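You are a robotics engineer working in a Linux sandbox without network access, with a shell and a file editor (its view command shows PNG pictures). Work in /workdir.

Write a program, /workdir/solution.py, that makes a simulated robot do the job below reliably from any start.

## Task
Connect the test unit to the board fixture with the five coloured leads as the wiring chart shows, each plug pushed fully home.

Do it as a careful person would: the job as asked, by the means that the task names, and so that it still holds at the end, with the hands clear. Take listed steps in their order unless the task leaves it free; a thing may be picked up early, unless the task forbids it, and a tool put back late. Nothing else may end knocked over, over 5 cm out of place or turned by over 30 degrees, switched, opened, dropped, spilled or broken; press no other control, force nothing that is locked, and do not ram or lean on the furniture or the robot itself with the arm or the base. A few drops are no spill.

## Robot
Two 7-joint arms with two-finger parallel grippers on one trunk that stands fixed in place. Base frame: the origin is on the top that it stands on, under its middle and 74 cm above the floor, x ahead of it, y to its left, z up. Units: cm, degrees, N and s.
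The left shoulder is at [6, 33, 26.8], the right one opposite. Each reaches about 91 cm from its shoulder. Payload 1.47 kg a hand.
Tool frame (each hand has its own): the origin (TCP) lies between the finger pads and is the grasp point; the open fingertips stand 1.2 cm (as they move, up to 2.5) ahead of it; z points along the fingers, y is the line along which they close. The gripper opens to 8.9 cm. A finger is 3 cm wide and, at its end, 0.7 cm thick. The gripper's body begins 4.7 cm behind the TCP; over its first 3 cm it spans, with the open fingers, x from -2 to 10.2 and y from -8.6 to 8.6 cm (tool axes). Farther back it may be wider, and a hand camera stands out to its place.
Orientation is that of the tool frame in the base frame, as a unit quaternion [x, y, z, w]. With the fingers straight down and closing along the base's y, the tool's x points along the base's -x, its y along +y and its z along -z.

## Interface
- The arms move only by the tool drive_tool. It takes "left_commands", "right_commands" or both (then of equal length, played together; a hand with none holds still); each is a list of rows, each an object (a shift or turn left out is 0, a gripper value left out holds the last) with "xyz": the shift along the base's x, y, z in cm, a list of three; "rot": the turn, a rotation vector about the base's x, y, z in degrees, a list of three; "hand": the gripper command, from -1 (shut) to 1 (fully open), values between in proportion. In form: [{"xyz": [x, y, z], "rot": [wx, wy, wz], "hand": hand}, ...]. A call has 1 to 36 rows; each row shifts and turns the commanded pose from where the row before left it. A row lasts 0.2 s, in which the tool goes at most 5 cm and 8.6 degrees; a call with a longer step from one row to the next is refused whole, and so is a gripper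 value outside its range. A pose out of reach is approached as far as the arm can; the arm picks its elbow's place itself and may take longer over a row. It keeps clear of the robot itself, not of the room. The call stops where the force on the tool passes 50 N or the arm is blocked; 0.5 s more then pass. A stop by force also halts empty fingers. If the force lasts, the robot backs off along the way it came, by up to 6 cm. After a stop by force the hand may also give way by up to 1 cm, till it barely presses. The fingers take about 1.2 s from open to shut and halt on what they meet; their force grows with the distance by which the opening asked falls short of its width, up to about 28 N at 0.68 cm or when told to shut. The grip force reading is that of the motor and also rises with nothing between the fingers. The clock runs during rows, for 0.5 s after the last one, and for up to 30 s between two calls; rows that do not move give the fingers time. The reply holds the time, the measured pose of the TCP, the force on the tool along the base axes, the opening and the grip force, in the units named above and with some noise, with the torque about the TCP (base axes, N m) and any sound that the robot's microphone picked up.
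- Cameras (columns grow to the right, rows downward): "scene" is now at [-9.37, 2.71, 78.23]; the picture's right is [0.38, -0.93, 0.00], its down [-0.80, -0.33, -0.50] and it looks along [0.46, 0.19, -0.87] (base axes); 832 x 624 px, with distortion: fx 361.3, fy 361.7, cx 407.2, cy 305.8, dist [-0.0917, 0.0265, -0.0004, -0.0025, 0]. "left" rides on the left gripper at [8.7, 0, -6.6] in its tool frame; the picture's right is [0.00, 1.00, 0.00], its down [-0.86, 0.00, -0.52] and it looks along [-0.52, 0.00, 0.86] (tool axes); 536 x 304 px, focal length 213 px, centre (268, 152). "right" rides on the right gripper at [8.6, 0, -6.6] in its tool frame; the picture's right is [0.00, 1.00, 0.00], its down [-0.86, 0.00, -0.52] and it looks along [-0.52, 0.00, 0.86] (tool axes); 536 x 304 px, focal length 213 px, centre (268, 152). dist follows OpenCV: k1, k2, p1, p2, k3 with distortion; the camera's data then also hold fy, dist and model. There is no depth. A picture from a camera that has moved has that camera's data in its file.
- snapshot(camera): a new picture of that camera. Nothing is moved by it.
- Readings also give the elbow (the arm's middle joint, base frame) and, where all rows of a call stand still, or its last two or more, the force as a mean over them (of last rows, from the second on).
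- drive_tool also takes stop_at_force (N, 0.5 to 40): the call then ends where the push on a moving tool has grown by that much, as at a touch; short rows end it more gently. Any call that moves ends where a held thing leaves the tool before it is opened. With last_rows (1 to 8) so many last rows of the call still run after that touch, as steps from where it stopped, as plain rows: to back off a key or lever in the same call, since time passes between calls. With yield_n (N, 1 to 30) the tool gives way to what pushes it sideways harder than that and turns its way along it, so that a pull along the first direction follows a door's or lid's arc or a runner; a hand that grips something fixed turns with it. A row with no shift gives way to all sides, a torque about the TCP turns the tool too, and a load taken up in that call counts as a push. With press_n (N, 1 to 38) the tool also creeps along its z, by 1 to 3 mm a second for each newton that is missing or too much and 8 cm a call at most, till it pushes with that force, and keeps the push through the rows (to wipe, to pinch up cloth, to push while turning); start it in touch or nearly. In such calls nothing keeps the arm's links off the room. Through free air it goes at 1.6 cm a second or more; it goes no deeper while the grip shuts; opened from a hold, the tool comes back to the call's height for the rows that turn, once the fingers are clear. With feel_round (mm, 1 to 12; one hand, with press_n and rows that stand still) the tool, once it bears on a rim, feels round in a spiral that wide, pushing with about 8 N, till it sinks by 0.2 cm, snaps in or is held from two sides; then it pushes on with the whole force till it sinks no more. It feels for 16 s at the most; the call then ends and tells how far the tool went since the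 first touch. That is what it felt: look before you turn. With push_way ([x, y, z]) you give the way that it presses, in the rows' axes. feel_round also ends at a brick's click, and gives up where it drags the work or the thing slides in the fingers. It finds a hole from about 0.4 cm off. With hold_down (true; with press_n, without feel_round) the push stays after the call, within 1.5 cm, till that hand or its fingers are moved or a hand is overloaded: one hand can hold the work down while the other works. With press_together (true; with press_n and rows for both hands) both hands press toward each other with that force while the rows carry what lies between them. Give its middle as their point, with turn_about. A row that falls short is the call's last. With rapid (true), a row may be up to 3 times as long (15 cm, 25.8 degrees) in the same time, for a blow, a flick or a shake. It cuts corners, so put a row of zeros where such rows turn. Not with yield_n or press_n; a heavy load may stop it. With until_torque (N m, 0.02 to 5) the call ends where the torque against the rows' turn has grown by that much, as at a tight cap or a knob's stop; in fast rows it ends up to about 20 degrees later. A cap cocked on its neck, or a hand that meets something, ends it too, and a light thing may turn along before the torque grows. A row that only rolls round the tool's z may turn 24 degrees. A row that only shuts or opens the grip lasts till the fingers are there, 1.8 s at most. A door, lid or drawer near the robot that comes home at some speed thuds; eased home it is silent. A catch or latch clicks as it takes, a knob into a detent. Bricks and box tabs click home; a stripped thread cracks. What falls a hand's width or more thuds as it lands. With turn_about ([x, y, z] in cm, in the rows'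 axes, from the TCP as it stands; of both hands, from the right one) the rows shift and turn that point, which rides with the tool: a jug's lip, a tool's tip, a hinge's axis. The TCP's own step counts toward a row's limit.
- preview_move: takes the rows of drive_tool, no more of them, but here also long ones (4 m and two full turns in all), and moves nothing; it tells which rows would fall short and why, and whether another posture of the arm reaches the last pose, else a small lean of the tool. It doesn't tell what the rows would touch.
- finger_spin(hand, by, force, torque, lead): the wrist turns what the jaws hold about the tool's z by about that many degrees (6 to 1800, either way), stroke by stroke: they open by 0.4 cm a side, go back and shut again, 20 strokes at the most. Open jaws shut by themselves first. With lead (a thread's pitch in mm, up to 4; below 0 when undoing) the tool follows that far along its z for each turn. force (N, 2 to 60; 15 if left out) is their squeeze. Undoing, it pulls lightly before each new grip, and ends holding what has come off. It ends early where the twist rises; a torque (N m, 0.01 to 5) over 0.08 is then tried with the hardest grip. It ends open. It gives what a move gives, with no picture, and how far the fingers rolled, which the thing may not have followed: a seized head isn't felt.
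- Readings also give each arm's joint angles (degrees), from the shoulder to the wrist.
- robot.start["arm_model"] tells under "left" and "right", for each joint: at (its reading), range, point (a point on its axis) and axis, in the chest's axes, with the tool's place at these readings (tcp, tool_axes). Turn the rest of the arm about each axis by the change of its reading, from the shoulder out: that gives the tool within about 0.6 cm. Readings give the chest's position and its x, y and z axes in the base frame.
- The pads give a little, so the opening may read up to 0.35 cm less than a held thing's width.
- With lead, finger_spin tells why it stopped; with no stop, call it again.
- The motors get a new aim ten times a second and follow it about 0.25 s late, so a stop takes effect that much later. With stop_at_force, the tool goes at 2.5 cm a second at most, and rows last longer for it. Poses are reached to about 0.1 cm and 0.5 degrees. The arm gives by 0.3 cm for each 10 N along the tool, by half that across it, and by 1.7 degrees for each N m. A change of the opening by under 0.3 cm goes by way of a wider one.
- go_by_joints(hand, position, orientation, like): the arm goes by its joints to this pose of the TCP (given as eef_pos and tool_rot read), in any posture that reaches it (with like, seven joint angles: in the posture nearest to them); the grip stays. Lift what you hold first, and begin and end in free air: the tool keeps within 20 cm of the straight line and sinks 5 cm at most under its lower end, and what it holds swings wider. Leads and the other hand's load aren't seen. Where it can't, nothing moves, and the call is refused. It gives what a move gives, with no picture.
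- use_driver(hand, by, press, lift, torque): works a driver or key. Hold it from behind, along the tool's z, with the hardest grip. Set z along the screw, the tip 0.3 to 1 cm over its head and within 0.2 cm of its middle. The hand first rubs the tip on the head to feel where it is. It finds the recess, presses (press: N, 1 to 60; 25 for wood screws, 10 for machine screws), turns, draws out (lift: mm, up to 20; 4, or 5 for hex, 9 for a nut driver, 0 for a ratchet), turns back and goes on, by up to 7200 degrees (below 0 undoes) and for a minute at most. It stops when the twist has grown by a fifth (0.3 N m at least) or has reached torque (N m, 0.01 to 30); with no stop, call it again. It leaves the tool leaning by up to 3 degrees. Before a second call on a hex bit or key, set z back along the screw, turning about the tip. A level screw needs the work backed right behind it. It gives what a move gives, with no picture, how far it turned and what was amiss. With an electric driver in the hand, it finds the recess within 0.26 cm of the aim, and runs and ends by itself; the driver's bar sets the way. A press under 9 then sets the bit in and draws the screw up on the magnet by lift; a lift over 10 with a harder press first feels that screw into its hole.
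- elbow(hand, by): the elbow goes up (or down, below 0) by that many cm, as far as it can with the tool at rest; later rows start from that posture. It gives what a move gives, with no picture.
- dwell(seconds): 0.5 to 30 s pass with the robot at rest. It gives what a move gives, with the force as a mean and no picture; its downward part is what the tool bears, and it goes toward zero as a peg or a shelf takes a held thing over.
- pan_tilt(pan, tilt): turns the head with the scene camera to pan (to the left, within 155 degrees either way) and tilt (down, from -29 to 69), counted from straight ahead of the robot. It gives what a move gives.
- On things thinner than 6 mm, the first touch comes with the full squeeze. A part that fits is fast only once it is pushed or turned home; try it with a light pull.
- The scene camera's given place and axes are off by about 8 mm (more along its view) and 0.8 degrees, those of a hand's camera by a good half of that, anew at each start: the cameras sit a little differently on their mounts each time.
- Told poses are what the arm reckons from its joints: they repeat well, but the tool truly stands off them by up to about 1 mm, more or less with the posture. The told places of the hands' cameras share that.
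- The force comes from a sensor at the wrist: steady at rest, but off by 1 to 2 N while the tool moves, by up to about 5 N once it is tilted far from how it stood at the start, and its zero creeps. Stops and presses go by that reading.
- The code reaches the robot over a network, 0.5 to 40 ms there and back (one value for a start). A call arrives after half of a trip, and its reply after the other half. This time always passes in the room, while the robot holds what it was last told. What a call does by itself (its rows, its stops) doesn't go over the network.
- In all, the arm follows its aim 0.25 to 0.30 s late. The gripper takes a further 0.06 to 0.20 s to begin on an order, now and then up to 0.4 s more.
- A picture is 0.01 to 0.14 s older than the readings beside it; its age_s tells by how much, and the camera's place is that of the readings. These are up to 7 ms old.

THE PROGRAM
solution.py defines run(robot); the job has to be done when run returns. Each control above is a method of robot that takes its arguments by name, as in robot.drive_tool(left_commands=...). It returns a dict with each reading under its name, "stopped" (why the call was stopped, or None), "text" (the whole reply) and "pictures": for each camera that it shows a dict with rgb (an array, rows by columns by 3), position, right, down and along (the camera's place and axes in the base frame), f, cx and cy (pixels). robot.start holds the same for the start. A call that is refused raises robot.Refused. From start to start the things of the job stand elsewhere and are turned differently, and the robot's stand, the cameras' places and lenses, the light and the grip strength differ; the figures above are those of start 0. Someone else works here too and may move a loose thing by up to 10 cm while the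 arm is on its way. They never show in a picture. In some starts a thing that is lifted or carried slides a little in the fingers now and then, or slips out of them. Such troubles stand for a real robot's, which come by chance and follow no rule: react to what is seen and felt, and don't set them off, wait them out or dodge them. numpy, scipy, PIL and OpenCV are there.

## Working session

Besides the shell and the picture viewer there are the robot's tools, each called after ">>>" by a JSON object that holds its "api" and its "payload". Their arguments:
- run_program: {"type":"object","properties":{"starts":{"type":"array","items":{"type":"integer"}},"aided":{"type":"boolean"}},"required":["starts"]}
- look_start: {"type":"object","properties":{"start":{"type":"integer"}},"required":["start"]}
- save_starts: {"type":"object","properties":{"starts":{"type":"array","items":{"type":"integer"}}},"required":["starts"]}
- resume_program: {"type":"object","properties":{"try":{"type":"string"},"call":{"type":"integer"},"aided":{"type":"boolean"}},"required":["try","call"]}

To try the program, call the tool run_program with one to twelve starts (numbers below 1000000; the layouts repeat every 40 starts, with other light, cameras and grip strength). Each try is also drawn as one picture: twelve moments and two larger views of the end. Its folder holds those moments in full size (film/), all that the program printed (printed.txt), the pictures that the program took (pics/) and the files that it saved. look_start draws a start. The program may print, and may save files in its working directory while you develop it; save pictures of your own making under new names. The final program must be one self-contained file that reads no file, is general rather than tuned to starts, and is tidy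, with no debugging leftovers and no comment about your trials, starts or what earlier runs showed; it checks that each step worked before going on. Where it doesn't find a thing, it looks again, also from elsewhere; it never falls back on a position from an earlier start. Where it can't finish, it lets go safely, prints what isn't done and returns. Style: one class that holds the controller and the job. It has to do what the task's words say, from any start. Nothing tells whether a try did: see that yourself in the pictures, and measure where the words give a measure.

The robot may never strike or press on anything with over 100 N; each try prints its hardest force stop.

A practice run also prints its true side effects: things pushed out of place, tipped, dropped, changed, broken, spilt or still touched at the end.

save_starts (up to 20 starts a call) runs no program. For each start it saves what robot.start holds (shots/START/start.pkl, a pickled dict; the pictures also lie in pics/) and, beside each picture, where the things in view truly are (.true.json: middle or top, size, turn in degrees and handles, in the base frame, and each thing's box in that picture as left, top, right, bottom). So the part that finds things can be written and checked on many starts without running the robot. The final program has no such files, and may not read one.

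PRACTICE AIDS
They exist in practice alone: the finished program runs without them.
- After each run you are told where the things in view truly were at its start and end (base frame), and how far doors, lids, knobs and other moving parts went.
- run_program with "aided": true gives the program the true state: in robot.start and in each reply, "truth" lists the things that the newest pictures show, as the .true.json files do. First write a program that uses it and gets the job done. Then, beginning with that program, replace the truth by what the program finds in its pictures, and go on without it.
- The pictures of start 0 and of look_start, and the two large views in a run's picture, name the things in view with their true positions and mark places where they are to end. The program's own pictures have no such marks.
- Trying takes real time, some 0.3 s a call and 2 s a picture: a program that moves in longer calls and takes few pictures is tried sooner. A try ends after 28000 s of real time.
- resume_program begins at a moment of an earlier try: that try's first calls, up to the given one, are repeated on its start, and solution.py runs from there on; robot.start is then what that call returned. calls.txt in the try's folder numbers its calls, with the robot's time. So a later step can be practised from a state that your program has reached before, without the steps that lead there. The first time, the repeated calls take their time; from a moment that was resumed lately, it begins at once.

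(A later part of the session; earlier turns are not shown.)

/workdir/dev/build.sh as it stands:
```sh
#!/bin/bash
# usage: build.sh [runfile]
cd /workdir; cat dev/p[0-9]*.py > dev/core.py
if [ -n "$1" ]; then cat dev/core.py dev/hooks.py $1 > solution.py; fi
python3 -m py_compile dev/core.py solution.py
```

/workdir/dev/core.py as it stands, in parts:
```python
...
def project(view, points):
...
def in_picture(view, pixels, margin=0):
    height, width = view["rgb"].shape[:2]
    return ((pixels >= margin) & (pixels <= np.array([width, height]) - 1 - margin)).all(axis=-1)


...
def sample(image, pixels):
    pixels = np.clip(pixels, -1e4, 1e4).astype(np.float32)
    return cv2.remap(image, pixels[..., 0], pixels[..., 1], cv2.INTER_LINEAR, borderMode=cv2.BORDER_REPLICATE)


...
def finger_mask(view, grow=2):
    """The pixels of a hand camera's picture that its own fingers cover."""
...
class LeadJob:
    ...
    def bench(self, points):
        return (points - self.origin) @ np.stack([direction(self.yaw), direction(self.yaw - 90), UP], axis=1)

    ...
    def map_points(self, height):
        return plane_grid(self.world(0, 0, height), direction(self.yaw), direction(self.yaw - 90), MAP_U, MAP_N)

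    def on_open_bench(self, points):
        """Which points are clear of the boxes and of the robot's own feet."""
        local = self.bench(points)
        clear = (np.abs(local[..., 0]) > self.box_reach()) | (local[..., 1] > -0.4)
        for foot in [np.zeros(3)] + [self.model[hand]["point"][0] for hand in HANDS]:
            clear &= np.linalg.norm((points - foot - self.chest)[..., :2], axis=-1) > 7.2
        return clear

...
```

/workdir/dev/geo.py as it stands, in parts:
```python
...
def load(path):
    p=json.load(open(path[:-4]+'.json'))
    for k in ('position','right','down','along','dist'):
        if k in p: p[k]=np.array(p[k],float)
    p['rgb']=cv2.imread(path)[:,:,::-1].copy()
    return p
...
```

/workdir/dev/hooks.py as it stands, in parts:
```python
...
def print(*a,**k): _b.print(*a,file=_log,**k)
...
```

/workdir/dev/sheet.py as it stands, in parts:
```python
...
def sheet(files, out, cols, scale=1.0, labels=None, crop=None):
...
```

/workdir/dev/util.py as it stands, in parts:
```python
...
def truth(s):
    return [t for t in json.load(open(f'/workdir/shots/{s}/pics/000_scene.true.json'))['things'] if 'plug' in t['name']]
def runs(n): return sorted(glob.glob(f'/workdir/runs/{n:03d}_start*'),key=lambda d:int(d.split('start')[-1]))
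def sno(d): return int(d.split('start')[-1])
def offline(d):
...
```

```bash
cd /workdir && cat dev/p2_leads.py dev/p5_class.py dev/p6_see.py
```

```text
# ---------------------------------------------------------------- leads and plugs

# Each lead's red, green and blue as multiples of the bench top's.
TINTS = np.array([[1.66, 0.50, 0.43], [1.97, 1.38, 0.34], [0.49, 0.95, 0.51], [0.50, 0.68, 1.15]])
BLACK_LEVEL = 0.39


def tip_ahead(opening):
    """How far the fingertips stand ahead of the TCP; they swing on links as they open."""
    return TIP_AHEAD - 5.5 + np.sqrt(5.5 ** 2 - (opening / 2 - 0.83) ** 2)


def finger_blocks(opening):
    """One finger as blocks (x, x, y, y, z, z) in the tool frame."""
    pad, tip = opening / 2, tip_ahead(opening)
    return [(-FINGER_HALF, FINGER_HALF, pad, pad + 0.75, tip - 1.9, tip),
            (-FINGER_HALF, FINGER_HALF, pad, pad + 1.4, tip - 3.9, tip - 1.9),
            (-1.0, 1.0, pad, pad + 2.6, tip - 5.3, tip - 3.9),
            (-1.0, 1.0, pad, pad + 3.8, tip - 7.2, tip - 5.3)]


def block_corners(block):
    return np.array(list(itertools.product(block[0:2], block[2:4], block[4:6])))


def finger_mask(view, grow=2):
    """The pixels of a hand camera's picture that its own fingers cover."""
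    mask = np.zeros(view["rgb"].shape[:2], np.uint8)
    place, axes = view["tool"]
    for block in finger_blocks(view["opening"]):
        for side in (1, -1):
            corners = project(view, place + (block_corners(block) * [1, side, 1]) @ axes.T)
            cv2.fillConvexPoly(mask, cv2.convexHull(np.round(corners).astype(np.int32)), 1)
    return cv2.dilate(mask, np.ones((2 * grow + 1,) * 2, np.uint8)) > 0


def coverage(rgb, bench_colour, window):
    """For each of the five colours, how much of each pixel a lead of that colour covers (0 to 1)."""
    ratio = (cv2.GaussianBlur(rgb.astype(np.float32), (0, 0), 0.5) + 4) / (bench_colour + 4).astype(np.float32)
    level = ratio.mean(axis=2)
    chroma = ratio / level[..., None] - 1
    pure = TINTS / TINTS.mean(axis=1, keepdims=True) - 1
    size = np.linalg.norm(pure, axis=1)
    share = chroma @ (pure / size[:, None]).T.astype(np.float32)
    nearest = share.argmax(axis=2)[..., None] == np.arange(4)
    tinted = np.clip((share / size - 0.2) / 0.6, 0, 1) * nearest
    disc = cv2.getStructuringElement(cv2.MORPH_ELLIPSE, (window | 1,) * 2)
    ground = np.minimum(cv2.morphologyEx(cv2.GaussianBlur(level, (0, 0), 1.0), cv2.MORPH_CLOSE, disc), 1.1)
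    dark = np.clip((0.85 - level / ground) / (0.85 - BLACK_LEVEL - 0.08), 0, 1)
    dark *= np.clip((chroma[..., 0] - chroma[..., 2] + 0.02) / 0.1, 0, 1) * np.clip((0.8 - level) / 0.15, 0, 1)
    dark *= 1 - np.clip(2 * cv2.dilate(tinted.max(axis=2).astype(np.float32), np.ones((3, 3))), 0, 1)
    return np.concatenate([tinted.transpose(2, 0, 1), dark[None]]).astype(np.float32)


def plug_hulls():
    """The plug's body, sleeve and first bit of cable as convex point sets: x toward the pin, from the body's middle."""
    def ring(x, radius):
        angle = np.arange(8) * np.pi / 4
        return np.stack([np.full(8, x), radius * np.cos(angle), radius * np.sin(angle)], axis=1)

    half = np.array([BODY_LENGTH / 2, BODY_HALF, BODY_HALF])
    signs = np.array(list(itertools.product((-1, 1), repeat=3)))
    body = np.concatenate([signs * (half - 0.1 * (1 - axis)) for axis in np.eye(3)])
    back, neck = -half[0], -half[0] - SLEEVE_LENGTH
    return [body, np.r_[ring(back, 0.44), ring(neck, 0.3)],
            np.r_[ring(neck, CABLE_RADIUS), ring(neck - 0.8, CABLE_RADIUS)]]


PLUG_HULLS = plug_hulls()


def plug_axes(heading, pitch=0.0):
    return Rotation.from_euler("ZY", [heading, -pitch], degrees=True).as_matrix()


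def outside_outline(view, middle, axes, pixels, hulls=PLUG_HULLS):
    """How many pixels each of the given pixels lies outside a plug's outline; below 0 inside it."""
    distance = np.full(len(pixels), np.inf)
    for hull in hulls:
        outline = cv2.convexHull(project(view, middle + hull @ axes.T).astype(np.float32))[:, 0].astype(float)
        edges = np.roll(outline, -1, axis=0) - outline
        normals = edges[:, ::-1] * [1, -1] / (np.linalg.norm(edges, axis=1, keepdims=True) + 1e-9)
        distance = np.minimum(distance, (pixels @ normals.T - (outline * normals).sum(axis=1)).max(axis=1))
    return distance


def pixels_around(view, middle, axes, margin, usable):
    """The usable pixels on a plug's outline or within a margin (cm) of it."""
    reach = margin * view["focal"][0] / np.linalg.norm(middle - view["at"])
    corners = project(view, middle + np.concatenate(PLUG_HULLS) @ axes.T)
    size = np.array(usable.shape[::-1])
    low = np.clip(corners.min(axis=0) - reach, 0, size).astype(int)
    high = np.clip(corners.max(axis=0) + reach + 1, 0, size).astype(int)
    pixels = np.argwhere(usable[low[1]:high[1], low[0]:high[0]])[:, ::-1] + low
    return pixels[outside_outline(view, middle, axes, pixels) < reach]


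def fit_outline(views, colour, placing, start, spread):
    """Fit placing(x) -> (middle, axes) to a plug's outline in the views. Returns x and the overlap (0 to 1)."""
    x = np.array(start, float)
    index = COLOURS.index(colour)
    for blur, margin in ((4.0, 1.0), (1.6, 0.45)):
        data = []
        for view in views:
            others = np.delete(view["cover"], index, axis=0)[:3 if colour != "black" else 4].max(axis=0)
            pixels = pixels_around(view, *placing(x), margin, view["free"] & (others < 0.4))
            data.append((view, pixels, view["cover"][index][pixels[:, 1], pixels[:, 0]]))
        seen = np.concatenate([part[2] for part in data])
        if len(seen) < 20:
            return x, 0.0

        def drawn(y):
            middle, axes = placing(y)
            return np.concatenate([np.clip(0.5 - outside_outline(view, middle, axes, pixels) / blur, 0, 1)
                                   for view, pixels, _ in data])

        x = x + spread * least_squares(lambda step: np.r_[drawn(x + spread * step) - seen, (x - start) / spread + step],
                                       np.zeros(len(x)), diff_step=None, xtol=1e-3, max_nfev=15).x
    model = drawn(x)
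    return x, float(np.minimum(model, seen).sum() / (np.maximum(model, seen).sum() + 1e-6))


def lying(x):
    return np.array([x[0], x[1], BODY_HALF]), plug_axes(x[2])


def fit_lying(view, colour, place, headings):
    """The best of several fits of a plug that lies on the bench: its colour, middle, heading and overlap."""
    fits = [fit_outline([view], colour, lying, [place[0], place[1], heading], np.array([2.0, 2.0, 60.0]))
            for heading in headings]
    x, overlap = max(fits, key=lambda fit: fit[1])
    return {"colour": colour, "at": lying(x)[0], "heading": x[2], "overlap": overlap}


class LeadJob:
    """Finds the sockets, reads the chart, and plugs in the leads one end at a time."""

    def __init__(self, robot):
        self.robot = robot
        self.state = robot.start
        self.model = {hand: {key: np.array(value, float) for key, value in robot.start["arm_model"][hand].items()}
                      for hand in HANDS}
        self.chest = np.array(robot.start["chest position"])
        self.aim = {}
        for hand in HANDS:
            self.take_aim(hand)
        self.mount = {hand: np.zeros(7) for hand in HANDS}
        self.sightings = {hand: [] for hand in HANDS}
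        self.rows = {}
        self.origin, self.yaw = np.zeros(3), 0.0

    # ------------------------------------------------------------ frames

    def world(self, u, n, z):
        return self.origin + u * direction(self.yaw) + n * direction(self.yaw - 90) + z * UP

    def bench(self, points):
        return (points - self.origin) @ np.stack([direction(self.yaw), direction(self.yaw - 90), UP], axis=1)

    def facing(self, u, n, z, swing=0.0, pitch=0.0):
        """A tool pose, given in bench coordinates, that looks at the socket faces."""
        return np.r_[self.world(u, n, z), self.yaw + 90 + swing, pitch, 0.0]

    def home(self, hand):
        return self.facing(-19 if hand == "right" else 19, 21.5, 24)

    # ------------------------------------------------------------ motion

    def tool(self, hand):
        return np.array(self.state[hand + "_eef_pos"]), Rotation.from_quat(self.state[hand + "_tool_rot"]).as_matrix()

    def take_aim(self, hand):
        """Take the measured pose for the commanded one, its heading wound as the wrist joint is."""
        place, axes = self.tool(hand)
        wrist = self.state[hand + "_joint angles"][6] * np.sign(self.model[hand]["axis"][0][2])
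        self.aim[hand] = tool_pose(place, axes, self.neutral_heading(hand, place) - wrist)

    def neutral_heading(self, hand, place):
        return bearing(place - self.chest - self.model[hand]["point"][0]) + 180

    def posture(self, hand, pose):
        return arm_posture(self.model[hand], pose[:3] - self.chest, tool_axes(pose))

    def move(self, hand, *poses, opening=None, step=4.5, rest=1, **options):
        """Drive through the poses in straight lines. True if the tool was not stopped and arrived."""
        rows, last = [], self.aim[hand]
        for pose in poses:
            pose = np.array(pose, float)
            neutral = self.neutral_heading(hand, pose[:3])
            pose[3] = neutral + wrap(pose[3] - neutral)
            change = pose - last
            count = int(np.ceil(max(np.linalg.norm(change[:3]) / step, np.linalg.norm(change[3:]) / 8, 1e-6)))
            for between in np.linspace(last, pose, count + 1)[1:]:
                rows.append({"xyz": (between - last)[:3].tolist(),
                             "rot": turn_between(tool_axes(last), tool_axes(between)).tolist()})
                last = between
        if opening is not None:
            rows[0]["hand"] = 2 * opening / FULL_OPENING - 1
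        rows += [{}] * rest
        for first in range(0, len(rows), 36):
            self.state = self.robot.drive_tool(**{hand + "_commands": rows[first:first + 36]}, **options)
            if self.state["stopped"]:
                break
        arrived = not self.state["stopped"] and np.linalg.norm(self.tool(hand)[0] - last[:3]) < 0.7
        if arrived:
            self.aim[hand] = last
        else:
            self.take_aim(hand)
        return arrived

    def settle(self, hand, pose):
        """Go to a pose in free air and bring the arm into its plain posture there."""
        joints = self.posture(hand, pose)
        if joints is not None:
            try:
                self.state = self.robot.go_by_joints(
                    hand=hand, position=pose[:3].tolist(), like=joints.tolist(),
                    orientation=Rotation.from_matrix(tool_axes(pose)).as_quat().tolist())
                self.take_aim(hand)
            except self.robot.Refused:
                pass
        return np.linalg.norm(self.aim[hand][:3] - pose[:3]) < 0.5 or self.move(hand, pose)

    def look(self, camera):
        picture = self.robot.snapshot(camera=camera)["pictures"][camera]
        view = corrected(picture, self.mount.get(camera, np.zeros(7)))
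        if camera in HANDS:
            view.update(tool=self.tool(camera), opening=self.state[camera + "_opening"])
        return view

    # ------------------------------------------------------------ finding the boxes

    def find_bench(self):
        """Place the bench frame roughly, from the bundle of leads that lies along the boxes."""
        line = lead_line(corrected(self.robot.start["pictures"]["scene"], np.zeros(7)))
        for pan, tilt in ((0, 60), (30, 55), (-30, 55), (10, 45)):
            if line is not None:
                break
            self.state = self.robot.pan_tilt(pan=pan, tilt=tilt)
            line = lead_line(self.look("scene"))
        if line is None:
            raise RuntimeError("the leads are nowhere to be seen")
        self.yaw = line[1]
        self.origin = line[0] - 17 * direction(self.yaw - 90)

    def find_boxes(self):
        """Look for the two rows of sockets and lay the bench frame through them."""
        for u, n, z, swing in ((-8, 24, 28, 0), (-8, 16, 28, 0), (-12, 30, 30, 0), (-20, 22, 30, -25), (-4, 22, 22, 15)):
            self.settle("right", self.facing(u, n, z, swing, 12))
            view = self.look("right")
            for guess in (0, -6, 6):
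                rows = find_rows(view, self.world(0, guess, SOCKET_HEIGHT), self.yaw)[:2]
                if len(rows) == 2:
                    rows.sort(key=lambda row: self.bench(row[:3])[0])
                    self.rows = {hand: np.array(rows) for hand in HANDS}
                    self.lay_frame(rows)
                    return
        raise RuntimeError("the sockets are nowhere to be seen")

    def lay_frame(self, rows):
        self.origin = (rows[0][:3] + rows[1][:3]) / 2 * [1, 1, 0]
        self.yaw = bearing(rows[1][:3] - rows[0][:3])

    def sight_sockets(self, hand, view, reach):
        """Note where the sockets show in a picture and refit the hand's camera to all such notes."""
        seen = []
        for box, row in enumerate(self.rows[hand]):
            for socket, place in enumerate(socket_places(row)):
                if np.linalg.norm(place - view["at"]) < 50 and in_picture(view, project(view, place), 10):
                    pixel = socket_pixel(view, place, row[3], reach)
                    if pixel is not None:
                        seen.append((box, socket, pixel))
        if len(seen) < 2:
            return 0
        self.sightings[hand].append((view["told"], *(np.array(column) for column in zip(*seen))))
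        self.mount[hand], self.rows[hand], self.scatter = adjust(self.sightings[hand], self.mount[hand], self.rows[hand])
        return len(seen)

    def calibrate(self, hand):
        """View the nearer box's sockets from several sides. Returns the pictures."""
        box = HANDS.index(hand)
        middle = self.bench(self.rows[hand][box][:3])[0]
        inward = 1 if hand == "right" else -1
        views = [self.look(hand)]
        self.sight_sockets(hand, views[0], 1.6)
        for u, n, z, swing, pitch in ((0, 7, 14, 0, 20), (-4, 5, 14, -35 * inward, 15), (6, 5, 14, 35 * inward, 15),
                                      (0, 4, 12, 0, 0)):
            if self.move(hand, self.facing(middle + inward * u, n, z, swing, pitch), rest=2):
                views.append(self.look(hand))
                self.sight_sockets(hand, views[-1], 1.4)
        self.move(hand, self.home(hand))
        return views

    def survey(self):
        self.find_bench()
        self.find_boxes()
        self.move("right", self.home("right"))
        high = self.aim["left"].copy()
        high[2] = max(high[2], 42)
        self.move("left", high)
        self.settle("left", self.home("left") + [0, 0, 16, 0, 0, 0])
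        self.move("left", self.home("left"), rest=2)
        views = {"right": self.calibrate("right")}
        self.rows["left"] = self.rows["right"].copy()
        views["left"] = self.calibrate("left")
        self.lay_frame([self.rows["right"][0], self.rows["left"][1]])
        return views

    # ------------------------------------------------------------ seeing the leads

    def map_points(self, height):
        return plane_grid(self.world(0, 0, height), direction(self.yaw), direction(self.yaw - 90), MAP_U, MAP_N)

    def on_open_bench(self, points):
        """Which points are clear of the boxes and of the robot's own feet."""
        local = self.bench(points)
        clear = (np.abs(local[..., 0]) > self.box_reach()) | (local[..., 1] > -0.4)
        for foot in [np.zeros(3)] + [self.model[hand]["point"][0] for hand in HANDS]:
            clear &= np.linalg.norm((points - foot - self.chest)[..., :2], axis=-1) > 7.2
        return clear

    def box_reach(self):
        return self.bench(self.rows["left"][1][:3])[0] + BOX_HALF_WIDTH

    def study(self, view, distance):
        """Add to a hand camera's view where it sees past the fingers and where each lead's colour shows."""
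        view["free"] = ~finger_mask(view)
        points = self.map_points(0)[::4, ::4]
        pixels = project(view, points)
        local = self.bench(points)
        plain = in_picture(view, pixels) & (local[..., 1] > 1) & (local[..., 1] < 24) & self.on_open_bench(points)
        plain &= sample(view["free"].astype(np.float32), pixels) > 0.99
        colours = sample(view["rgb"], pixels)[plain] if plain.sum() > 30 else view["rgb"][view["free"]]
        view["cover"] = coverage(view["rgb"], np.median(colours, axis=0), int(3.2 * view["focal"][0] / distance))
        return view

    def lead_map(self, view, height):
        """The view's colours on a level grid over the bench, and which cells it sees."""
        points = self.map_points(height)
        pixels = project(view, points)
        seen = in_picture(view, pixels, 1) & self.on_open_bench(points)
        seen &= sample(view["free"].astype(np.float32), pixels) > 0.99
        return np.array([sample(layer, pixels) * seen for layer in view["cover"]]), seen

    def find_plugs(self, view, colours):
        """The plugs of these colours that a view shows lying on the bench."""
        layers, _ = self.lead_map(view, BODY_HALF)
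        points = self.map_points(BODY_HALF)
        plugs = []
        for colour in colours:
            solid = (layers[COLOURS.index(colour)] > 0.5).astype(np.uint8)
            bulk = cv2.GaussianBlur(solid.astype(np.float32), (0, 0), 0.65 / MAP_STEP)
            peaks = np.argwhere((bulk > 0.47) & (bulk == ndimage.maximum_filter(bulk, int(3 / MAP_STEP))))
            for i, j in sorted(peaks.tolist(), key=lambda peak: -bulk[tuple(peak)])[:4]:
                near = np.linalg.norm(points - points[i, j], axis=2)
                tail = points[(solid > 0) & (near > 2.3) & (near < 4.0)]
                ways = [bearing(points[i, j] - spot) for spot in tail]
                headings = [max(ways, key=lambda way: np.sum(np.abs(wrap(np.array(ways) - way)) < 15))] if ways else []
                plug = fit_lying(view, colour, points[i, j], headings)  if headings else {"overlap": 0}
                if plug["overlap"] < 0.75:
                    plug = fit_lying(view, colour, points[i, j], headings + list(self.yaw + np.arange(0, 360, 60)))
                if plug["overlap"] > 0.55:
                    plugs.append(plug)
        return plugs
```

```bash
cd /workdir && cat dev/hooks.py dev/run_survey.py dev/util.py dev/t2.py dev/sheet.py; ls runs; nproc; free -g
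```

```text
# ---- dev hooks
import pickle as _pk, time as _time, traceback as _tb
_log=open('log.txt','w',buffering=1) if __name__!='solution_check' else None
import builtins as _b
def print(*a,**k): _b.print(*a,file=_log,**k)
def _instrument(job):
    mv=job.move
    def move(hand,*poses,**kw):
        ok=mv(hand,*poses,**kw); s=job.state
        p,R=job.tool(hand); e=p-np.array(poses[-1])[:3]
        snd=[x for x in s['text'].split('\n') if 'heard' in x]
        print(f"  [{s['t']:.1f}] {hand[0]} ->{np.round(job.bench(p),2)} h{wrap(job.aim[hand][3]-job.yaw-90):.0f} e{np.round(e,2)} F{s.get(hand+'_mean force',s[hand+'_wrist_force'])} o{s[hand+'_opening']} q{np.round(s[hand+'_joint angles']).astype(int)} {'' if ok else 'NOT-ARRIVED'} {(s['stopped'] or '')[:90]} {snd or ''}")
        return ok
    job.move=move
    job._views=[]
    lk=job.look
    def look(c):
        v=lk(c); job._views.append(dict(cam=c,told=v['told'],t=job.state['t'],tool=job.tool(c) if c in HANDS else None,opening=job.state.get(c+'_opening'),mount=job.mount.get(c),tag=_tb.extract_stack()[-2].name))
        return v
    job.look=look
def _dump(job):
    vs=[]
    for v in job._views:
        t=dict(v['told']); t['png']=cv2.imencode('.png',t.pop('rgb'))[1]; vs.append(dict(v,told=t))
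    keep={k:getattr(job,k,None) for k in ('mount','rows','origin','yaw','model','chest','wiring','plugged')}
    _pk.dump(dict(keep,views=vs),open('dump.pkl','wb'))
def run(robot):
    job=LeadJob(robot); _instrument(job)
    try:
        job.survey()
        for h in HANDS: print(h,job.mount[h].round(2),job.rows[h].round(2).tolist(),[len(s[1]) for s in job.sightings[h]])
        print('frame',job.origin.round(2),round(job.yaw,2),job.scatter)
        job.move('left',job.facing(33,6,22,-10,40),rest=2); job.look('left')
        job.move('left',job.home('left'),rest=2); job.look('left'); job.look('right'); job.look('scene')
    finally:
        _dump(job)
import sys,pickle,glob,json,os; sys.path.insert(0,'/workdir/dev')
import numpy as np, cv2
from sheet import sheet
def load_dump(d):
    D=pickle.load(open(d+'/dump.pkl','rb'))
    for v in D['views']:
        v['told']['rgb']=cv2.imdecode(v['told'].pop('png'),1)
    return D
def truth(s):
    return [t for t in json.load(open(f'/workdir/shots/{s}/pics/000_scene.true.json'))['things'] if 'plug' in t['name']]
def runs(n): return sorted(glob.glob(f'/workdir/runs/{n:03d}_start*'),key=lambda d:int(d.split('start')[-1]))
def sno(d): return int(d.split('start')[-1])
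def offline(d):
    import core
    D=load_dump(d); j=core.LeadJob.__new__(core.LeadJob)
    for k in ('mount','rows','origin','yaw','model','chest','wiring','plugged'): setattr(j,k,D.get(k))
    vs=[]
    for v in D['views']:
        w=core.corrected(v['told'],D['mount'].get(v['cam'],np.zeros(7))); w.update(tool=v['tool'],opening=v['opening'],tag=v['tag'],t=v['t'],cam=v['cam']); vs.append(w)
    return j,vs
from util import *
from core import *
import time
ims=[]
for d in runs(7)+runs(8):
    j,vs=offline(d); tr=truth(sno(d)); t0=time.time(); got=[]
    for v in vs[-3:-1]:
        j.study(v,33); got+=[dict(p,cam=v['cam'][0]) for p in j.find_plugs(v,COLOURS)]
    out=[];hit=set()
    for p in got:
        c=p['at']+0.2*direction(p['heading'])
        k=min((i for i in range(10) if p['colour'] in tr[i]['name']),key=lambda i:np.linalg.norm(c-tr[i]['centre']))
        e=np.linalg.norm((c-tr[k]['centre'])[:2])
        if e<1: hit.add(k)
        if e>0.3 or p['overlap']<.72: out.append(f"{p['cam']}:{p['colour']}@{j.bench(c)[:2].round()} e{e:.2f} o{p['overlap']:.2f}")
    print(sno(d),len(got),'missed',[tr[i]['name'] for i in range(10) if i not in hit],out,round(time.time()-t0,1))
    if sno(d) in (0,5,1,2):
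        v=vs[-3]; pal=np.array([[255,0,0],[255,255,0],[0,255,0],[0,80,255],[255,255,255]])
        im=np.clip(np.einsum('cyx,ck->yxk',v['cover'],pal),0,255)*np.where(v['free'],1,.3)[...,None]+40*~v['free'][...,None]
        ims+= [v['rgb'][:,:,::-1],im.astype(np.uint8)[:,:,::-1]]
sheet(ims,'/workdir/view/a.png',4,.9)
import sys, cv2, numpy as np
def sheet(files, out, cols, scale=1.0, labels=None, crop=None):
    ims=[]
    for i,f in enumerate(files):
        im=cv2.imread(f) if isinstance(f,str) else f.copy()
        if crop: im=im[crop[1]:crop[3],crop[0]:crop[2]]
        im=cv2.resize(im,None,fx=scale,fy=scale,interpolation=cv2.INTER_AREA if scale<1 else cv2.INTER_CUBIC)
        if labels: cv2.putText(im,str(labels[i]),(3,16),0,0.55,(0,0,255),2)
        ims.append(im)
    h=max(i.shape[0] for i in ims); w=max(i.shape[1] for i in ims)
    rows=(len(ims)+cols-1)//cols
    S=np.zeros((rows*h,cols*w,3),np.uint8)
    for i,im in enumerate(ims):
        S[(i//cols)*h:(i//cols)*h+im.shape[0],(i%cols)*w:(i%cols)*w+im.shape[1]]=im
    cv2.imwrite(out,S)
002_start1
004_start5
005_start5
006_start5
007_start0
007_start10
007_start5
008_start1
008_start11
008_start12
008_start13
008_start14
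008_start2
008_start3
008_start4
008_start6
008_start7
008_start8
008_start9
2
               total        used        free      shared  buff/cache   available
Mem:               3           0           3           0           0           3
Swap:              0           0           0
```

```bash
cd /workdir/dev && cat > t3.py <<'EOF'
from util import *
from core import *
ims=[]
for d in [runs(7)[0],runs(7)[1],runs(8)[0],runs(8)[3]]:
    j,vs=offline(d)
    ims+=[vs[-2]['rgb'][:,:,::-1],vs[-3]['rgb'][:,:,::-1],vs[-4]['rgb'][:,:,::-1]]
    print(d)
sheet(ims,'/workdir/view/a.png',3,1)
EOF
python3 t3.py
```

```text
/workdir/runs/007_start0
/workdir/runs/007_start5
/workdir/runs/008_start1
/workdir/runs/008_start4
```

View /workdir/view/a.png

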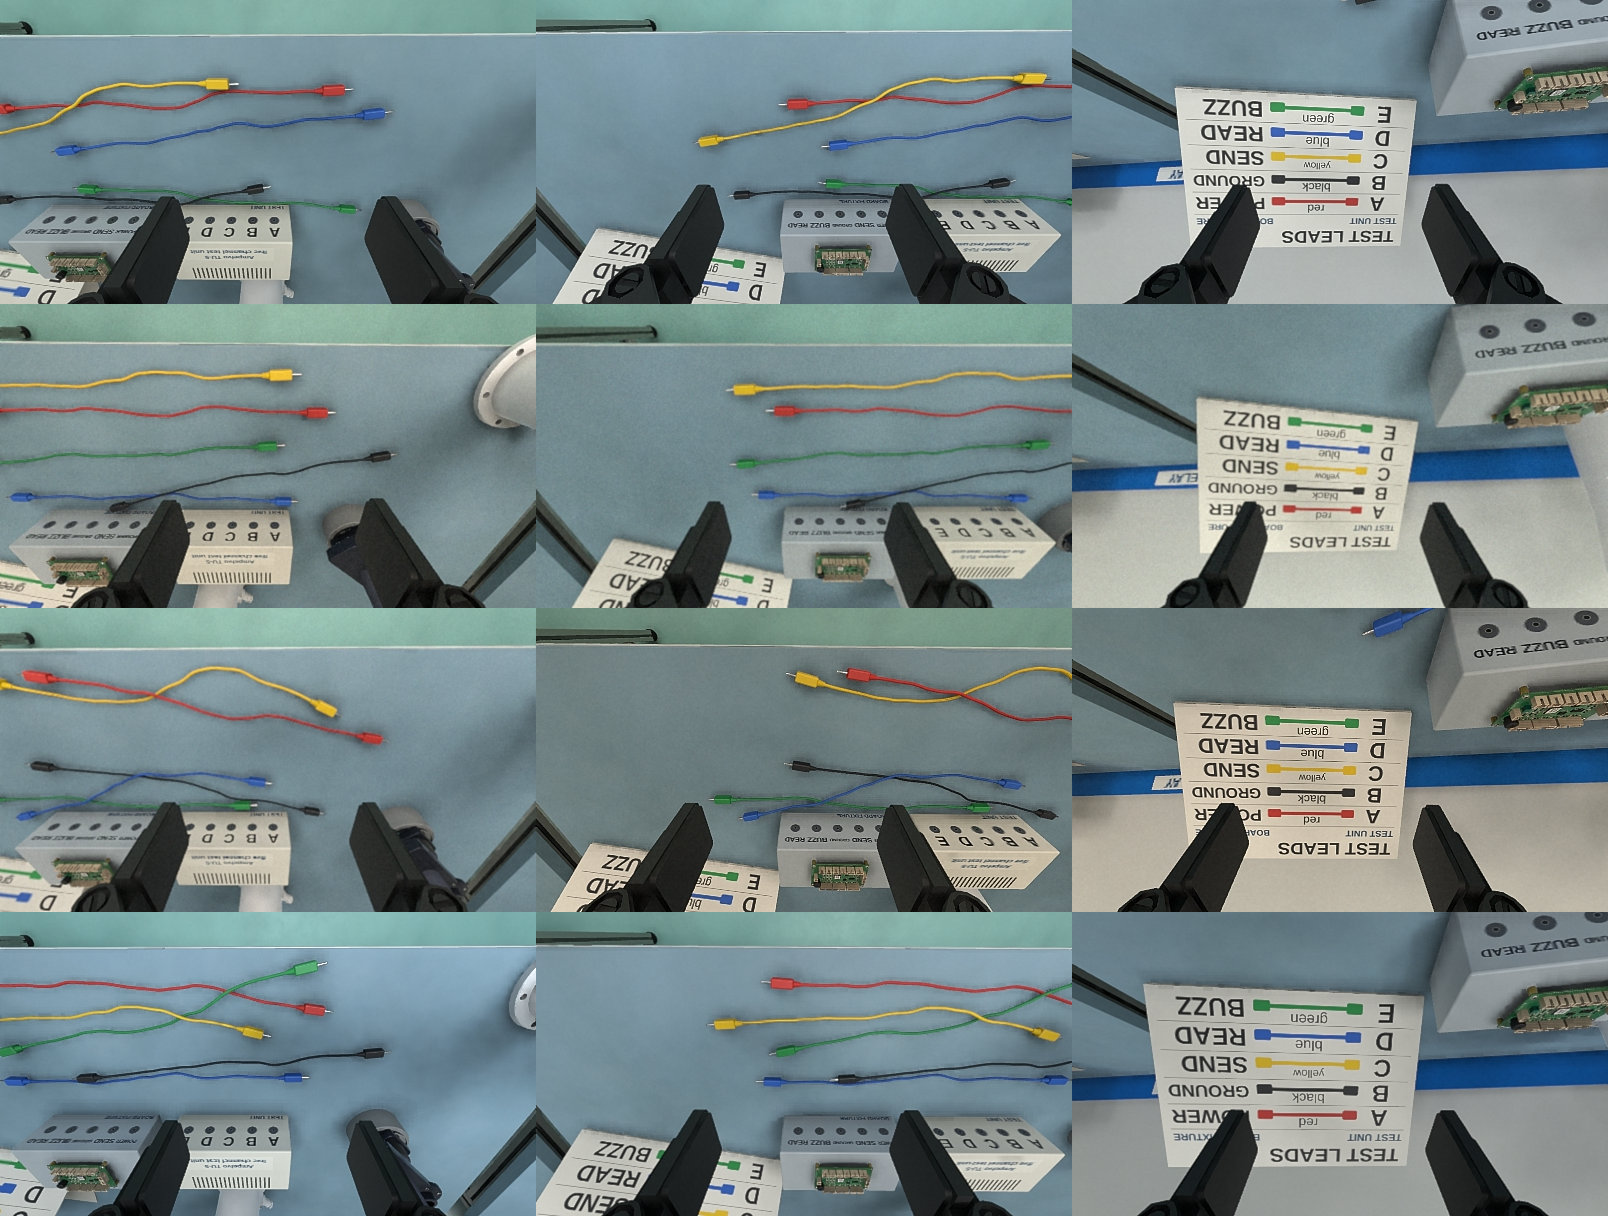

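```bash
cd /workdir/dev && cat > t4.py <<'EOF'
from util import *
from core import *
for d in runs(7)+runs(8):
    j,vs=offline(d); tr=truth(sno(d))
    out=[]
    for v in vs[-3:-1]:
        v['free']=~finger_mask(v)
        points = j.map_points(0)[::4, ::4]; pixels = project(v, points); local = j.bench(points)
        plain = in_picture(v, pixels) & (local[..., 1] > 1) & (local[..., 1] < 24) & j.on_open_bench(points)
        plain &= sample(v["free"].astype(np.float32), pixels) > 0.99
        col=sample(v['rgb'],pixels)[plain]; b=np.median(col,axis=0)
        lv=(col/b).mean(1)
        for t in tr:
            if 'black' in t['name']:
                px=project(v,np.array(t['centre']))
                if in_picture(v,px,5) and np.linalg.norm(np.array(t['centre'])-v['at'])<40:
                    x,y=np.round(px).astype(int); c=v['rgb'][y-1:y+2,x-1:x+2].reshape(-1,3).mean(0)
                    out.append(f"{v['cam'][0]} b{b.round()} r{((c+4)/(b+4)).round(2)} p5 {np.percentile(lv,5):.2f}")
    print(sno(d),out)
EOF
python3 t4.py
```

```text
0 ['r b[110. 136. 146.] r[0.49 0.41 0.39] p5 0.70']
5 ['r b[116. 135. 138.] r[0.51 0.43 0.4 ] p5 0.71']
10 ['l b[128. 150. 152.] r[0.5  0.42 0.4 ] p5 0.71']
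1 ['l b[105. 122. 124.] r[0.4  0.34 0.32] p5 0.67']
2 ['l b[ 85. 105. 110.] r[0.45 0.38 0.37] p5 0.70', 'r b[79. 93. 95.] r[0.43 0.36 0.33] p5 0.71']
3 ['l b[114. 135. 140.] r[0.54 0.46 0.44] p5 0.70']
4 ['l b[111. 137. 148.] r[0.53 0.45 0.43] p5 0.72', 'r b[108. 137. 153.] r[0.53 0.45 0.42] p5 0.72']
6 ['l b[117. 126. 121.] r[0.49 0.43 0.4 ] p5 0.75', 'r b[ 91. 104. 103.] r[0.45 0.39 0.37] p5 0.71']
7 ['l b[ 96. 111. 113.] r[0.5  0.43 0.4 ] p5 0.70', 'r b[ 96. 111. 110.] r[0.48 0.41 0.39] p5 0.72']
8 ['r b[129. 138. 137.] r[0.55 0.46 0.43] p5 0.71']
9 ['r b[109. 119. 120.] r[0.49 0.41 0.41] p5 0.72']
11 ['l b[101. 114. 115.] r[0.53 0.45 0.43] p5 0.70', 'r b[ 98. 119. 126.] r[0.47 0.4  0.38] p5 0.69']
12 ['l b[ 98. 115. 117.] r[0.52 0.44 0.41] p5 0.66', 'r b[ 94. 114. 119.] r[0.46 0.39 0.36] p5 0.67']
13 ['l b[111. 131. 134.] r[0.56 0.47 0.44] p5 0.77']
14 ['l b[110. 128. 132.] r[0.51 0.44 0.41] p5 0.71', 'r b[112. 129. 134.] r[0.5  0.43 0.4 ] p5 0.75']
```

```bash
cd /workdir/dev && python3 - <<'EOF'
s=open('p2_leads.py').read()
s=s.replace("""    dark *= np.clip((chroma[..., 0] - chroma[..., 2] + 0.02) / 0.1, 0, 1) * np.clip((0.8 - level) / 0.15, 0, 1)
""","""    dark *= np.clip((chroma[..., 0] - chroma[..., 2] + 0.15) / 0.1, 0, 1) * np.clip((0.8 - level) / 0.15, 0, 1)
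""")
open('p2_leads.py','w').write(s)
s=open('t2.py').read()
s=s.replace("in (0,5,1,2)","in (0,5,1,2,4,6,7,9)")
open('t2.py','w').write(s)
EOF
./build.sh && python3 t2.py
```

```text
0 17 missed [] ['r:red@[19. 20.] e1.00 o0.72', 'r:black@[-17.   4.] e0.33 o0.69', 'r:black@[30.  2.] e1.56 o0.75', 'r:black@[12. 29.] e34.10 o0.60'] 1.4
5 16 missed [] ['l:black@[9. 1.] e0.57 o0.67', 'l:black@[45. 30.] e45.51 o0.57', 'r:black@[8. 1.] e1.26 o0.70', 'r:black@[11. 30.] e28.60 o0.60'] 1.0
10 16 missed [] ['l:green@[27. 13.] e0.31 o0.80', 'l:blue@[22.  8.] e0.32 o0.81', 'r:yellow@[15. 24.] e1.43 o0.82'] 1.1
1 17 missed [] ['r:yellow@[17. 24.] e1.81 o0.63', 'r:blue@[29. -0.] e0.45 o0.80', 'r:black@[19. 11.] e0.35 o0.83'] 1.2
2 16 missed [] ['r:green@[22. 14.] e1.03 o0.73'] 1.3
3 14 missed [] ['l:blue@[20.  7.] e0.30 o0.78', 'l:blue@[-28.   6.] e0.51 o0.77', 'l:black@[11.  8.] e0.38 o0.69', 'r:blue@[20.  7.] e0.44 o0.81', 'r:black@[11.  8.] e0.37 o0.72'] 0.9
4 18 missed [] ['l:black@[12.  9.] e0.27 o0.66', 'l:black@[38. 29.] e33.42 o0.55', 'r:black@[-47.  -8.] e24.47 o0.67', 'r:black@[-36.  14.] e0.12 o0.71', 'r:black@[12.  9.] e0.40 o0.65', 'r:black@[12. 29.] e20.37 o0.58'] 1.4
6 16 missed ['green plug'] ['l:black@[-40. -10.] e24.60 o0.67', 'r:blue@[-18.   3.] e0.35 o0.78', 'r:black@[12. 30.] e19.48 o0.59'] 0.8
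7 16 missed [] ['l:yellow@[-11.  20.] e0.32 o0.77', 'l:green@[-21.  15.] e1.64 o0.70', 'l:black@[18. 11.] e0.02 o0.69', 'r:red@[17. 24.] e0.99 o0.77', 'r:green@[24.  3.] e0.04 o0.70', 'r:black@[18. 11.] e0.71 o0.75'] 1.2
8 15 missed [] ['l:black@[12.  1.] e0.38 o0.75', 'r:blue@[28.  4.] e1.17 o0.70', 'r:black@[11.  2.] e1.57 o0.69'] 0.9
9 16 missed [] ['l:black@[24.  2.] e0.39 o0.72', 'r:blue@[28.  6.] e0.94 o0.74', 'r:black@[24.  2.] e0.63 o0.77'] 0.8
11 15 missed [] ['r:red@[20. 20.] e1.60 o0.63', 'r:blue@[29.  1.] e0.41 o0.82', 'r:black@[-34.  19.] e0.33 o0.80', 'r:black@[13.  9.] e0.30 o0.77'] 0.9
12 16 missed [] ['r:black@[12. 30.] e21.79 o0.63'] 1.0
13 15 missed [] ['l:black@[14. 12.] e0.32 o0.68', 'r:red@[15. 26.] e1.26 o0.75', 'r:blue@[-20.  13.] e0.31 o0.81', 'r:black@[14. 12.] e0.46 o0.67', 'r:black@[12. 29.] e17.08 o0.55'] 1.1
14 17 missed [] ['l:black@[-40. -11.] e22.52 o0.59', 'r:green@[-13.  13.] e0.31 o0.82', 'r:blue@[28.  7.] e0.69 o0.75'] 0.8
```

View /workdir/view/a.png

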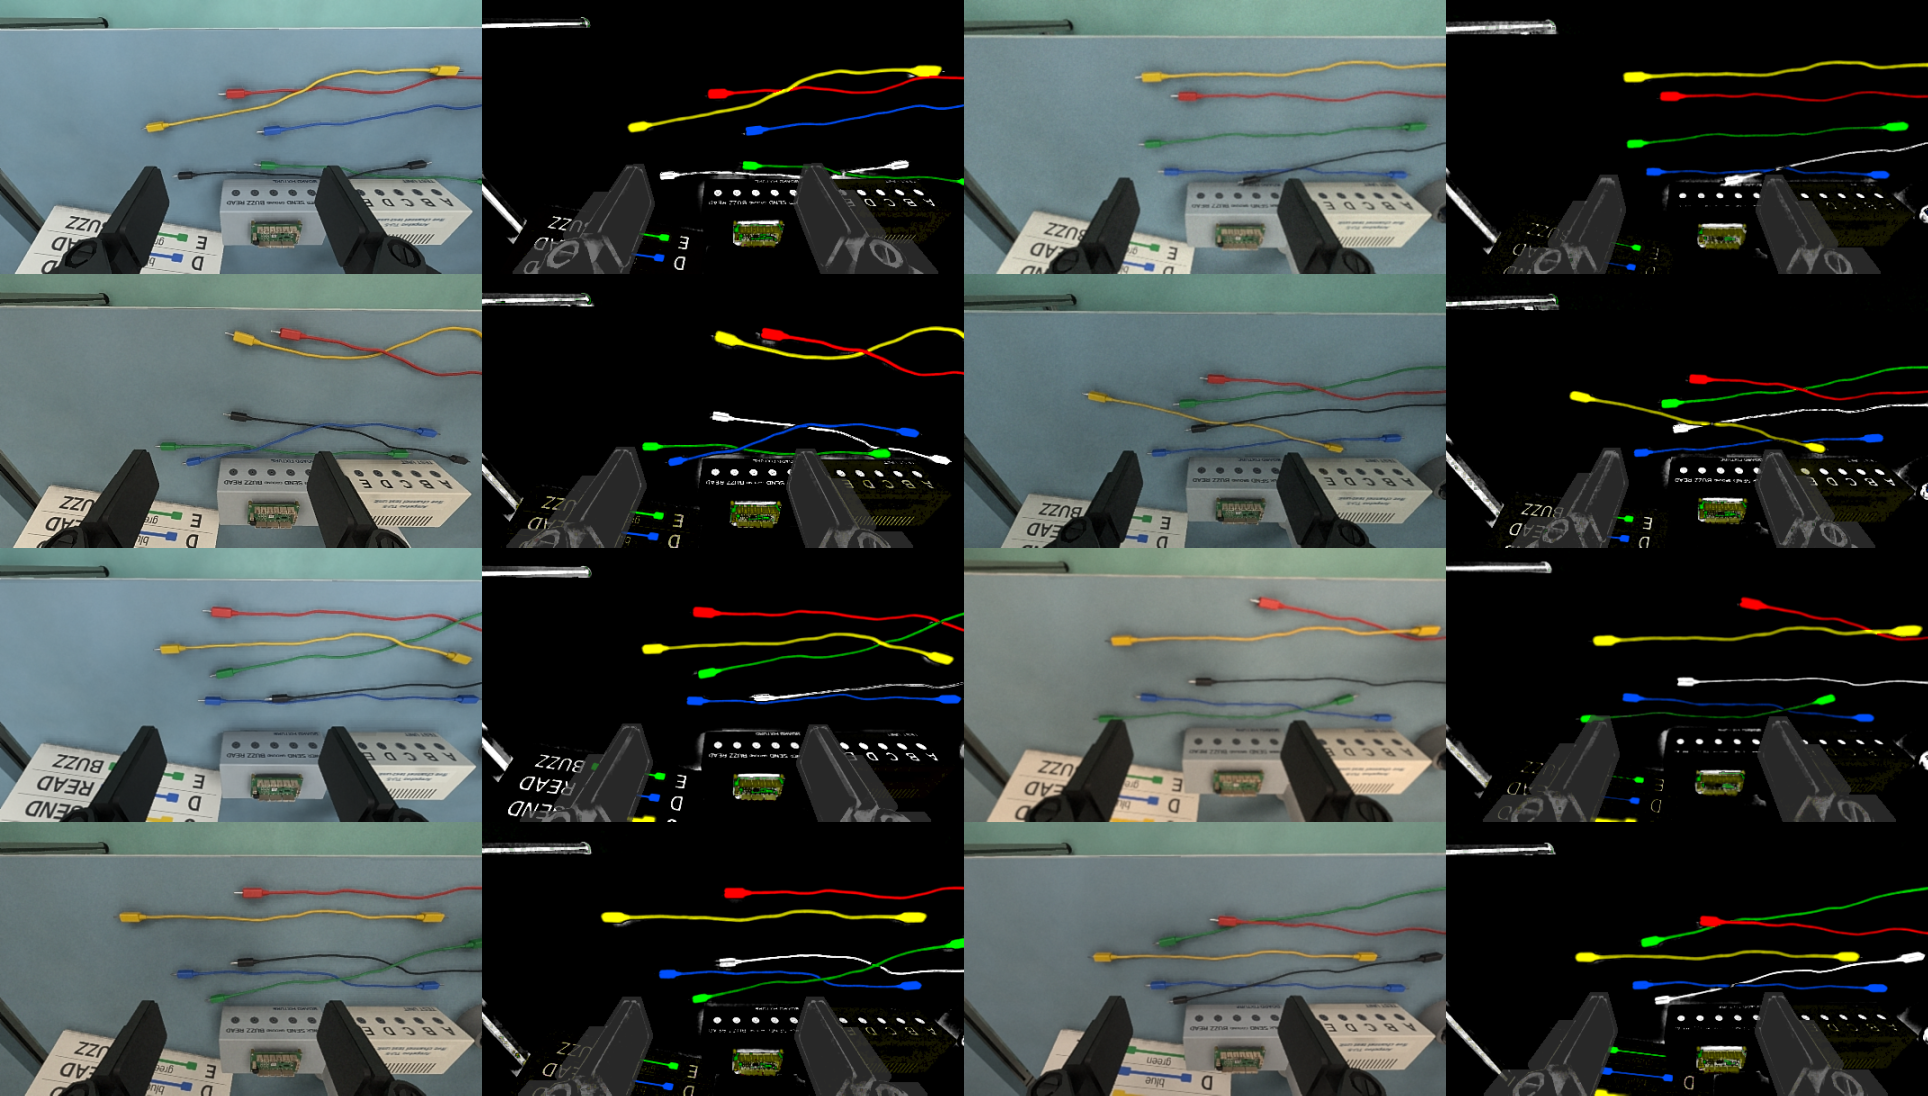

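```bash
cd /workdir/dev && cat geo.py | head -40; python3 -c "
import json
d=json.load(open('/workdir/shots/3/pics/000_scene.true.json'))
for t in d['things'][:14]: print(t)
import pickle
s=pickle.load(open('/workdir/shots/3/start.pkl','rb')); print(s.keys()); print(s['arm_model']['left'])
"
```

```text
import numpy as np, cv2, json, pickle
def load(path):
    p=json.load(open(path[:-4]+'.json'))
    for k in ('position','right','down','along','dist'):
        if k in p: p[k]=np.array(p[k],float)
    p['rgb']=cv2.imread(path)[:,:,::-1].copy()
    return p
def project(p,X):
    X=np.asarray(X,float); d=X-p['position']
    x=d@p['right']; y=d@p['down']; z=d@p['along']
    x=x/z; y=y/z
    if 'dist' in p:
        k1,k2,p1,p2,k3=p['dist']; r2=x*x+y*y
        s=1+k1*r2+k2*r2*r2+k3*r2**3
        x,y=x*s+2*p1*x*y+p2*(r2+2*x*x), y*s+p1*(r2+2*y*y)+2*p2*x*y
    return np.stack([p['cx']+p['f']*x,p['cy']+p.get('fy',p['f'])*y],-1)
def ray(p,uv):
    uv=np.asarray(uv,float).reshape(-1,1,2)
    K=np.array([[p['f'],0,p['cx']],[0,p.get('fy',p['f']),p['cy']],[0,0,1]])
    n=cv2.undistortPoints(uv,K,p.get('dist',np.zeros(5))).reshape(-1,2)
    d=n[:,:1]*p['right']+n[:,1:]*p['down']+p['along']
    return d/np.linalg.norm(d,axis=1,keepdims=True)
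def onz(p,uv,z):
    d=ray(p,uv); t=(z-p['position'][2])/d[:,2]
    return p['position']+d*t[:,None]
def ortho(p,o,u,v,w,h,res):
    a,b=np.meshgrid(np.arange(int(w/res))*res,np.arange(int(h/res))*res)
    X=np.asarray(o,float)+a[...,None]*np.asarray(u,float)+b[...,None]*np.asarray(v,float)
    m=project(p,X).astype(np.float32)
    return cv2.remap(p['rgb'],m[...,0],m[...,1],cv2.INTER_CUBIC)
{'name': 'yellow test lead', 'centre': [42.6, 2.2, 0.3], 'corners': [[27.9, -13.7, 0.7], [27.9, -13.7, 0.7], [57.2, 18.2, 0.7], [57.2, 18.2, 0.7]], 'top_z': 0.7, 'box': [358, 194, 494, 318]}
{'name': 'yellow plug', 'centre': [26.2, -15.6, 0.7], 'size': [1.3, 1.3, 5.4], 'yaw': 93.0, 'tilt': 90, 'foot_top_z': [0.0, 1.3], 'box': [493, 317, 514, 336]}
{'name': 'yellow plug', 'centre': [58.9, 20.1, 0.7], 'size': [1.3, 1.3, 5.4], 'yaw': 26.0, 'tilt': 90, 'foot_top_z': [0.0, 1.3], 'box': [345, 182, 361, 196]}
{'name': 'red test lead', 'centre': [32.8, -0.5, 0.3], 'corners': [[21.2, -18.5, 0.7], [21.2, -18.5, 0.7], [45.9, 16.6, 0.7], [45.9, 16.6, 0.7]], 'top_z': 0.7, 'box': [359, 234, 518, 352]}
{'name': 'red plug', 'centre': [19.7, -20.5, 0.7], 'size': [1.3, 1.3, 5.4], 'yaw': 139.0, 'tilt': 90, 'foot_top_z': [0.0, 1.3], 'box': [517, 350, 541, 368]}
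{'name': 'red plug', 'centre': [47.5, 18.5, 0.7], 'size': [1.3, 1.3, 5.4], 'yaw': 43.0, 'tilt': 90, 'foot_top_z': [0.0, 1.3], 'box': [343, 220, 360, 235]}
{'name': 'green test lead', 'centre': [41.2, 9.9, 0.4], 'corners': [[27.9, -7.1, 0.7], [27.9, -7.1, 0.7], [54.6, 26.7, 0.7], [54.6, 26.7, 0.7]], 'top_z': 0.7, 'box': [322, 201, 461, 315]}
{'name': 'green plug', 'centre': [26.3, -9.0, 0.7], 'size': [1.3, 1.3, 5.4], 'yaw': 51.0, 'tilt': 89, 'foot_top_z': [0.0, 1.4], 'box': [460, 314, 482, 333]}
{'name': 'green plug', 'centre': [56.0, 28.8, 0.7], 'size': [1.3, 1.3, 5.4], 'yaw': 94.0, 'tilt': 90, 'foot_top_z': [0.0, 1.3], 'box': [306, 190, 323, 203]}
{'name': 'black test lead', 'centre': [23.8, 7.3, 0.3], 'corners': [[8.4, -7.9, 0.7], [8.4, -7.9, 0.7], [39.3, 22.6, 0.7], [39.3, 22.6, 0.7]], 'top_z': 0.7, 'box': [327, 257, 463, 412]}
{'name': 'black plug', 'centre': [6.6, -9.7, 0.7], 'size': [1.3, 1.3, 5.4], 'yaw': 26.0, 'tilt': 90, 'foot_top_z': [0.0, 1.3], 'box': [461, 411, 482, 435]}
{'name': 'black plug', 'centre': [41.0, 24.4, 0.7], 'size': [1.3, 1.3, 5.4], 'yaw': 50.0, 'tilt': 90, 'foot_top_z': [0.0, 1.3], 'box': [314, 241, 329, 258]}
{'name': 'blue test lead', 'centre': [29.2, 14.7, 0.3], 'corners': [[13.5, -0.3, 0.7], [13.5, -0.3, 0.7], [44.8, 29.7, 0.7], [44.8, 29.7, 0.7]], 'top_z': 0.7, 'box': [300, 234, 423, 381]}
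{'name': 'blue plug', 'centre': [11.7, -2.1, 0.7], 'size': [1.3, 1.3, 5.4], 'yaw': 16.0, 'tilt': 90, 'foot_top_z': [0.0, 1.3], 'box': [422, 380, 441, 404]}
dict_keys(['stopped', 'text', 't', 'left_eef_pos', 'left_tool_rot', 'left_wrist_force', 'left_torque', 'left_opening', 'left_finger_force', 'left_joint angles', 'left_elbow', 'right_eef_pos', 'right_tool_rot', 'right_wrist_force', 'right_torque', 'right_opening', 'right_finger_force', 'right_joint angles', 'right_elbow', 'chest position', 'chest axes', 'head pan, tilt', 'pictures', 'arm_model'])
{'at': [-63.05, -16.88, 41.16, 122.11, 11.61, 71.14, 152.96], 'range': [[-175.0, 175.0], [-116.0, 118.0], [-175.0, 175.0], [-3.0, 181.0], [-175.0, 175.0], [-95.0, 178.0], [-175.0, 175.0]], 'point': [[6.0, 33.0, 0.0], [6.0, 33.0, 0.0], [2.14, 25.42, 28.04], [6.94, 27.22, 29.19], [38.73, 41.63, 25.29], [38.73, 41.63, 25.29], [45.5, 45.08, 15.59]], 'axis': [[0.0, 0.0, -1.0], [-0.8914, 0.4532, 0.0], [0.1316, 0.2588, -0.9569], [-0.3856, 0.9026, 0.1911], [-0.8435, -0.4289, 0.3235], [-0.453, 0.8915, 0.0007], [0.0005, -0.0005, 1.0]], 'slides': [False, False, False, False, False, False, False], 'tcp': [45.49, 45.08, 0.61], 'tool_axes': [[-1.0, 0.0017, 0.0005], [0.0017, 1.0, 0.0005], [-0.0005, 0.0005, -1.0]]}
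```

```bash
cd /workdir/dev && python3 -c "
from util import *
import glob
f=[f'/workdir/runs/006_start5/pics/{k:03d}_right.png' for k in (11,16,18,24,30,35,44,48,50)]
sheet(f,'/workdir/view/a.png',3,1,labels=(11,16,18,24,30,35,44,48,50))
"; cat /workdir/runs/006_start5/calls.txt | head -8
```

```text
1 3.8 s drive_tool
2 6.6 s drive_tool
3 7.8 s drive_tool
4 7.9 s snapshot
5 11.3 s drive_tool
6 11.3 s snapshot
7 13.8 s drive_tool
8 13.8 s snapshot
```

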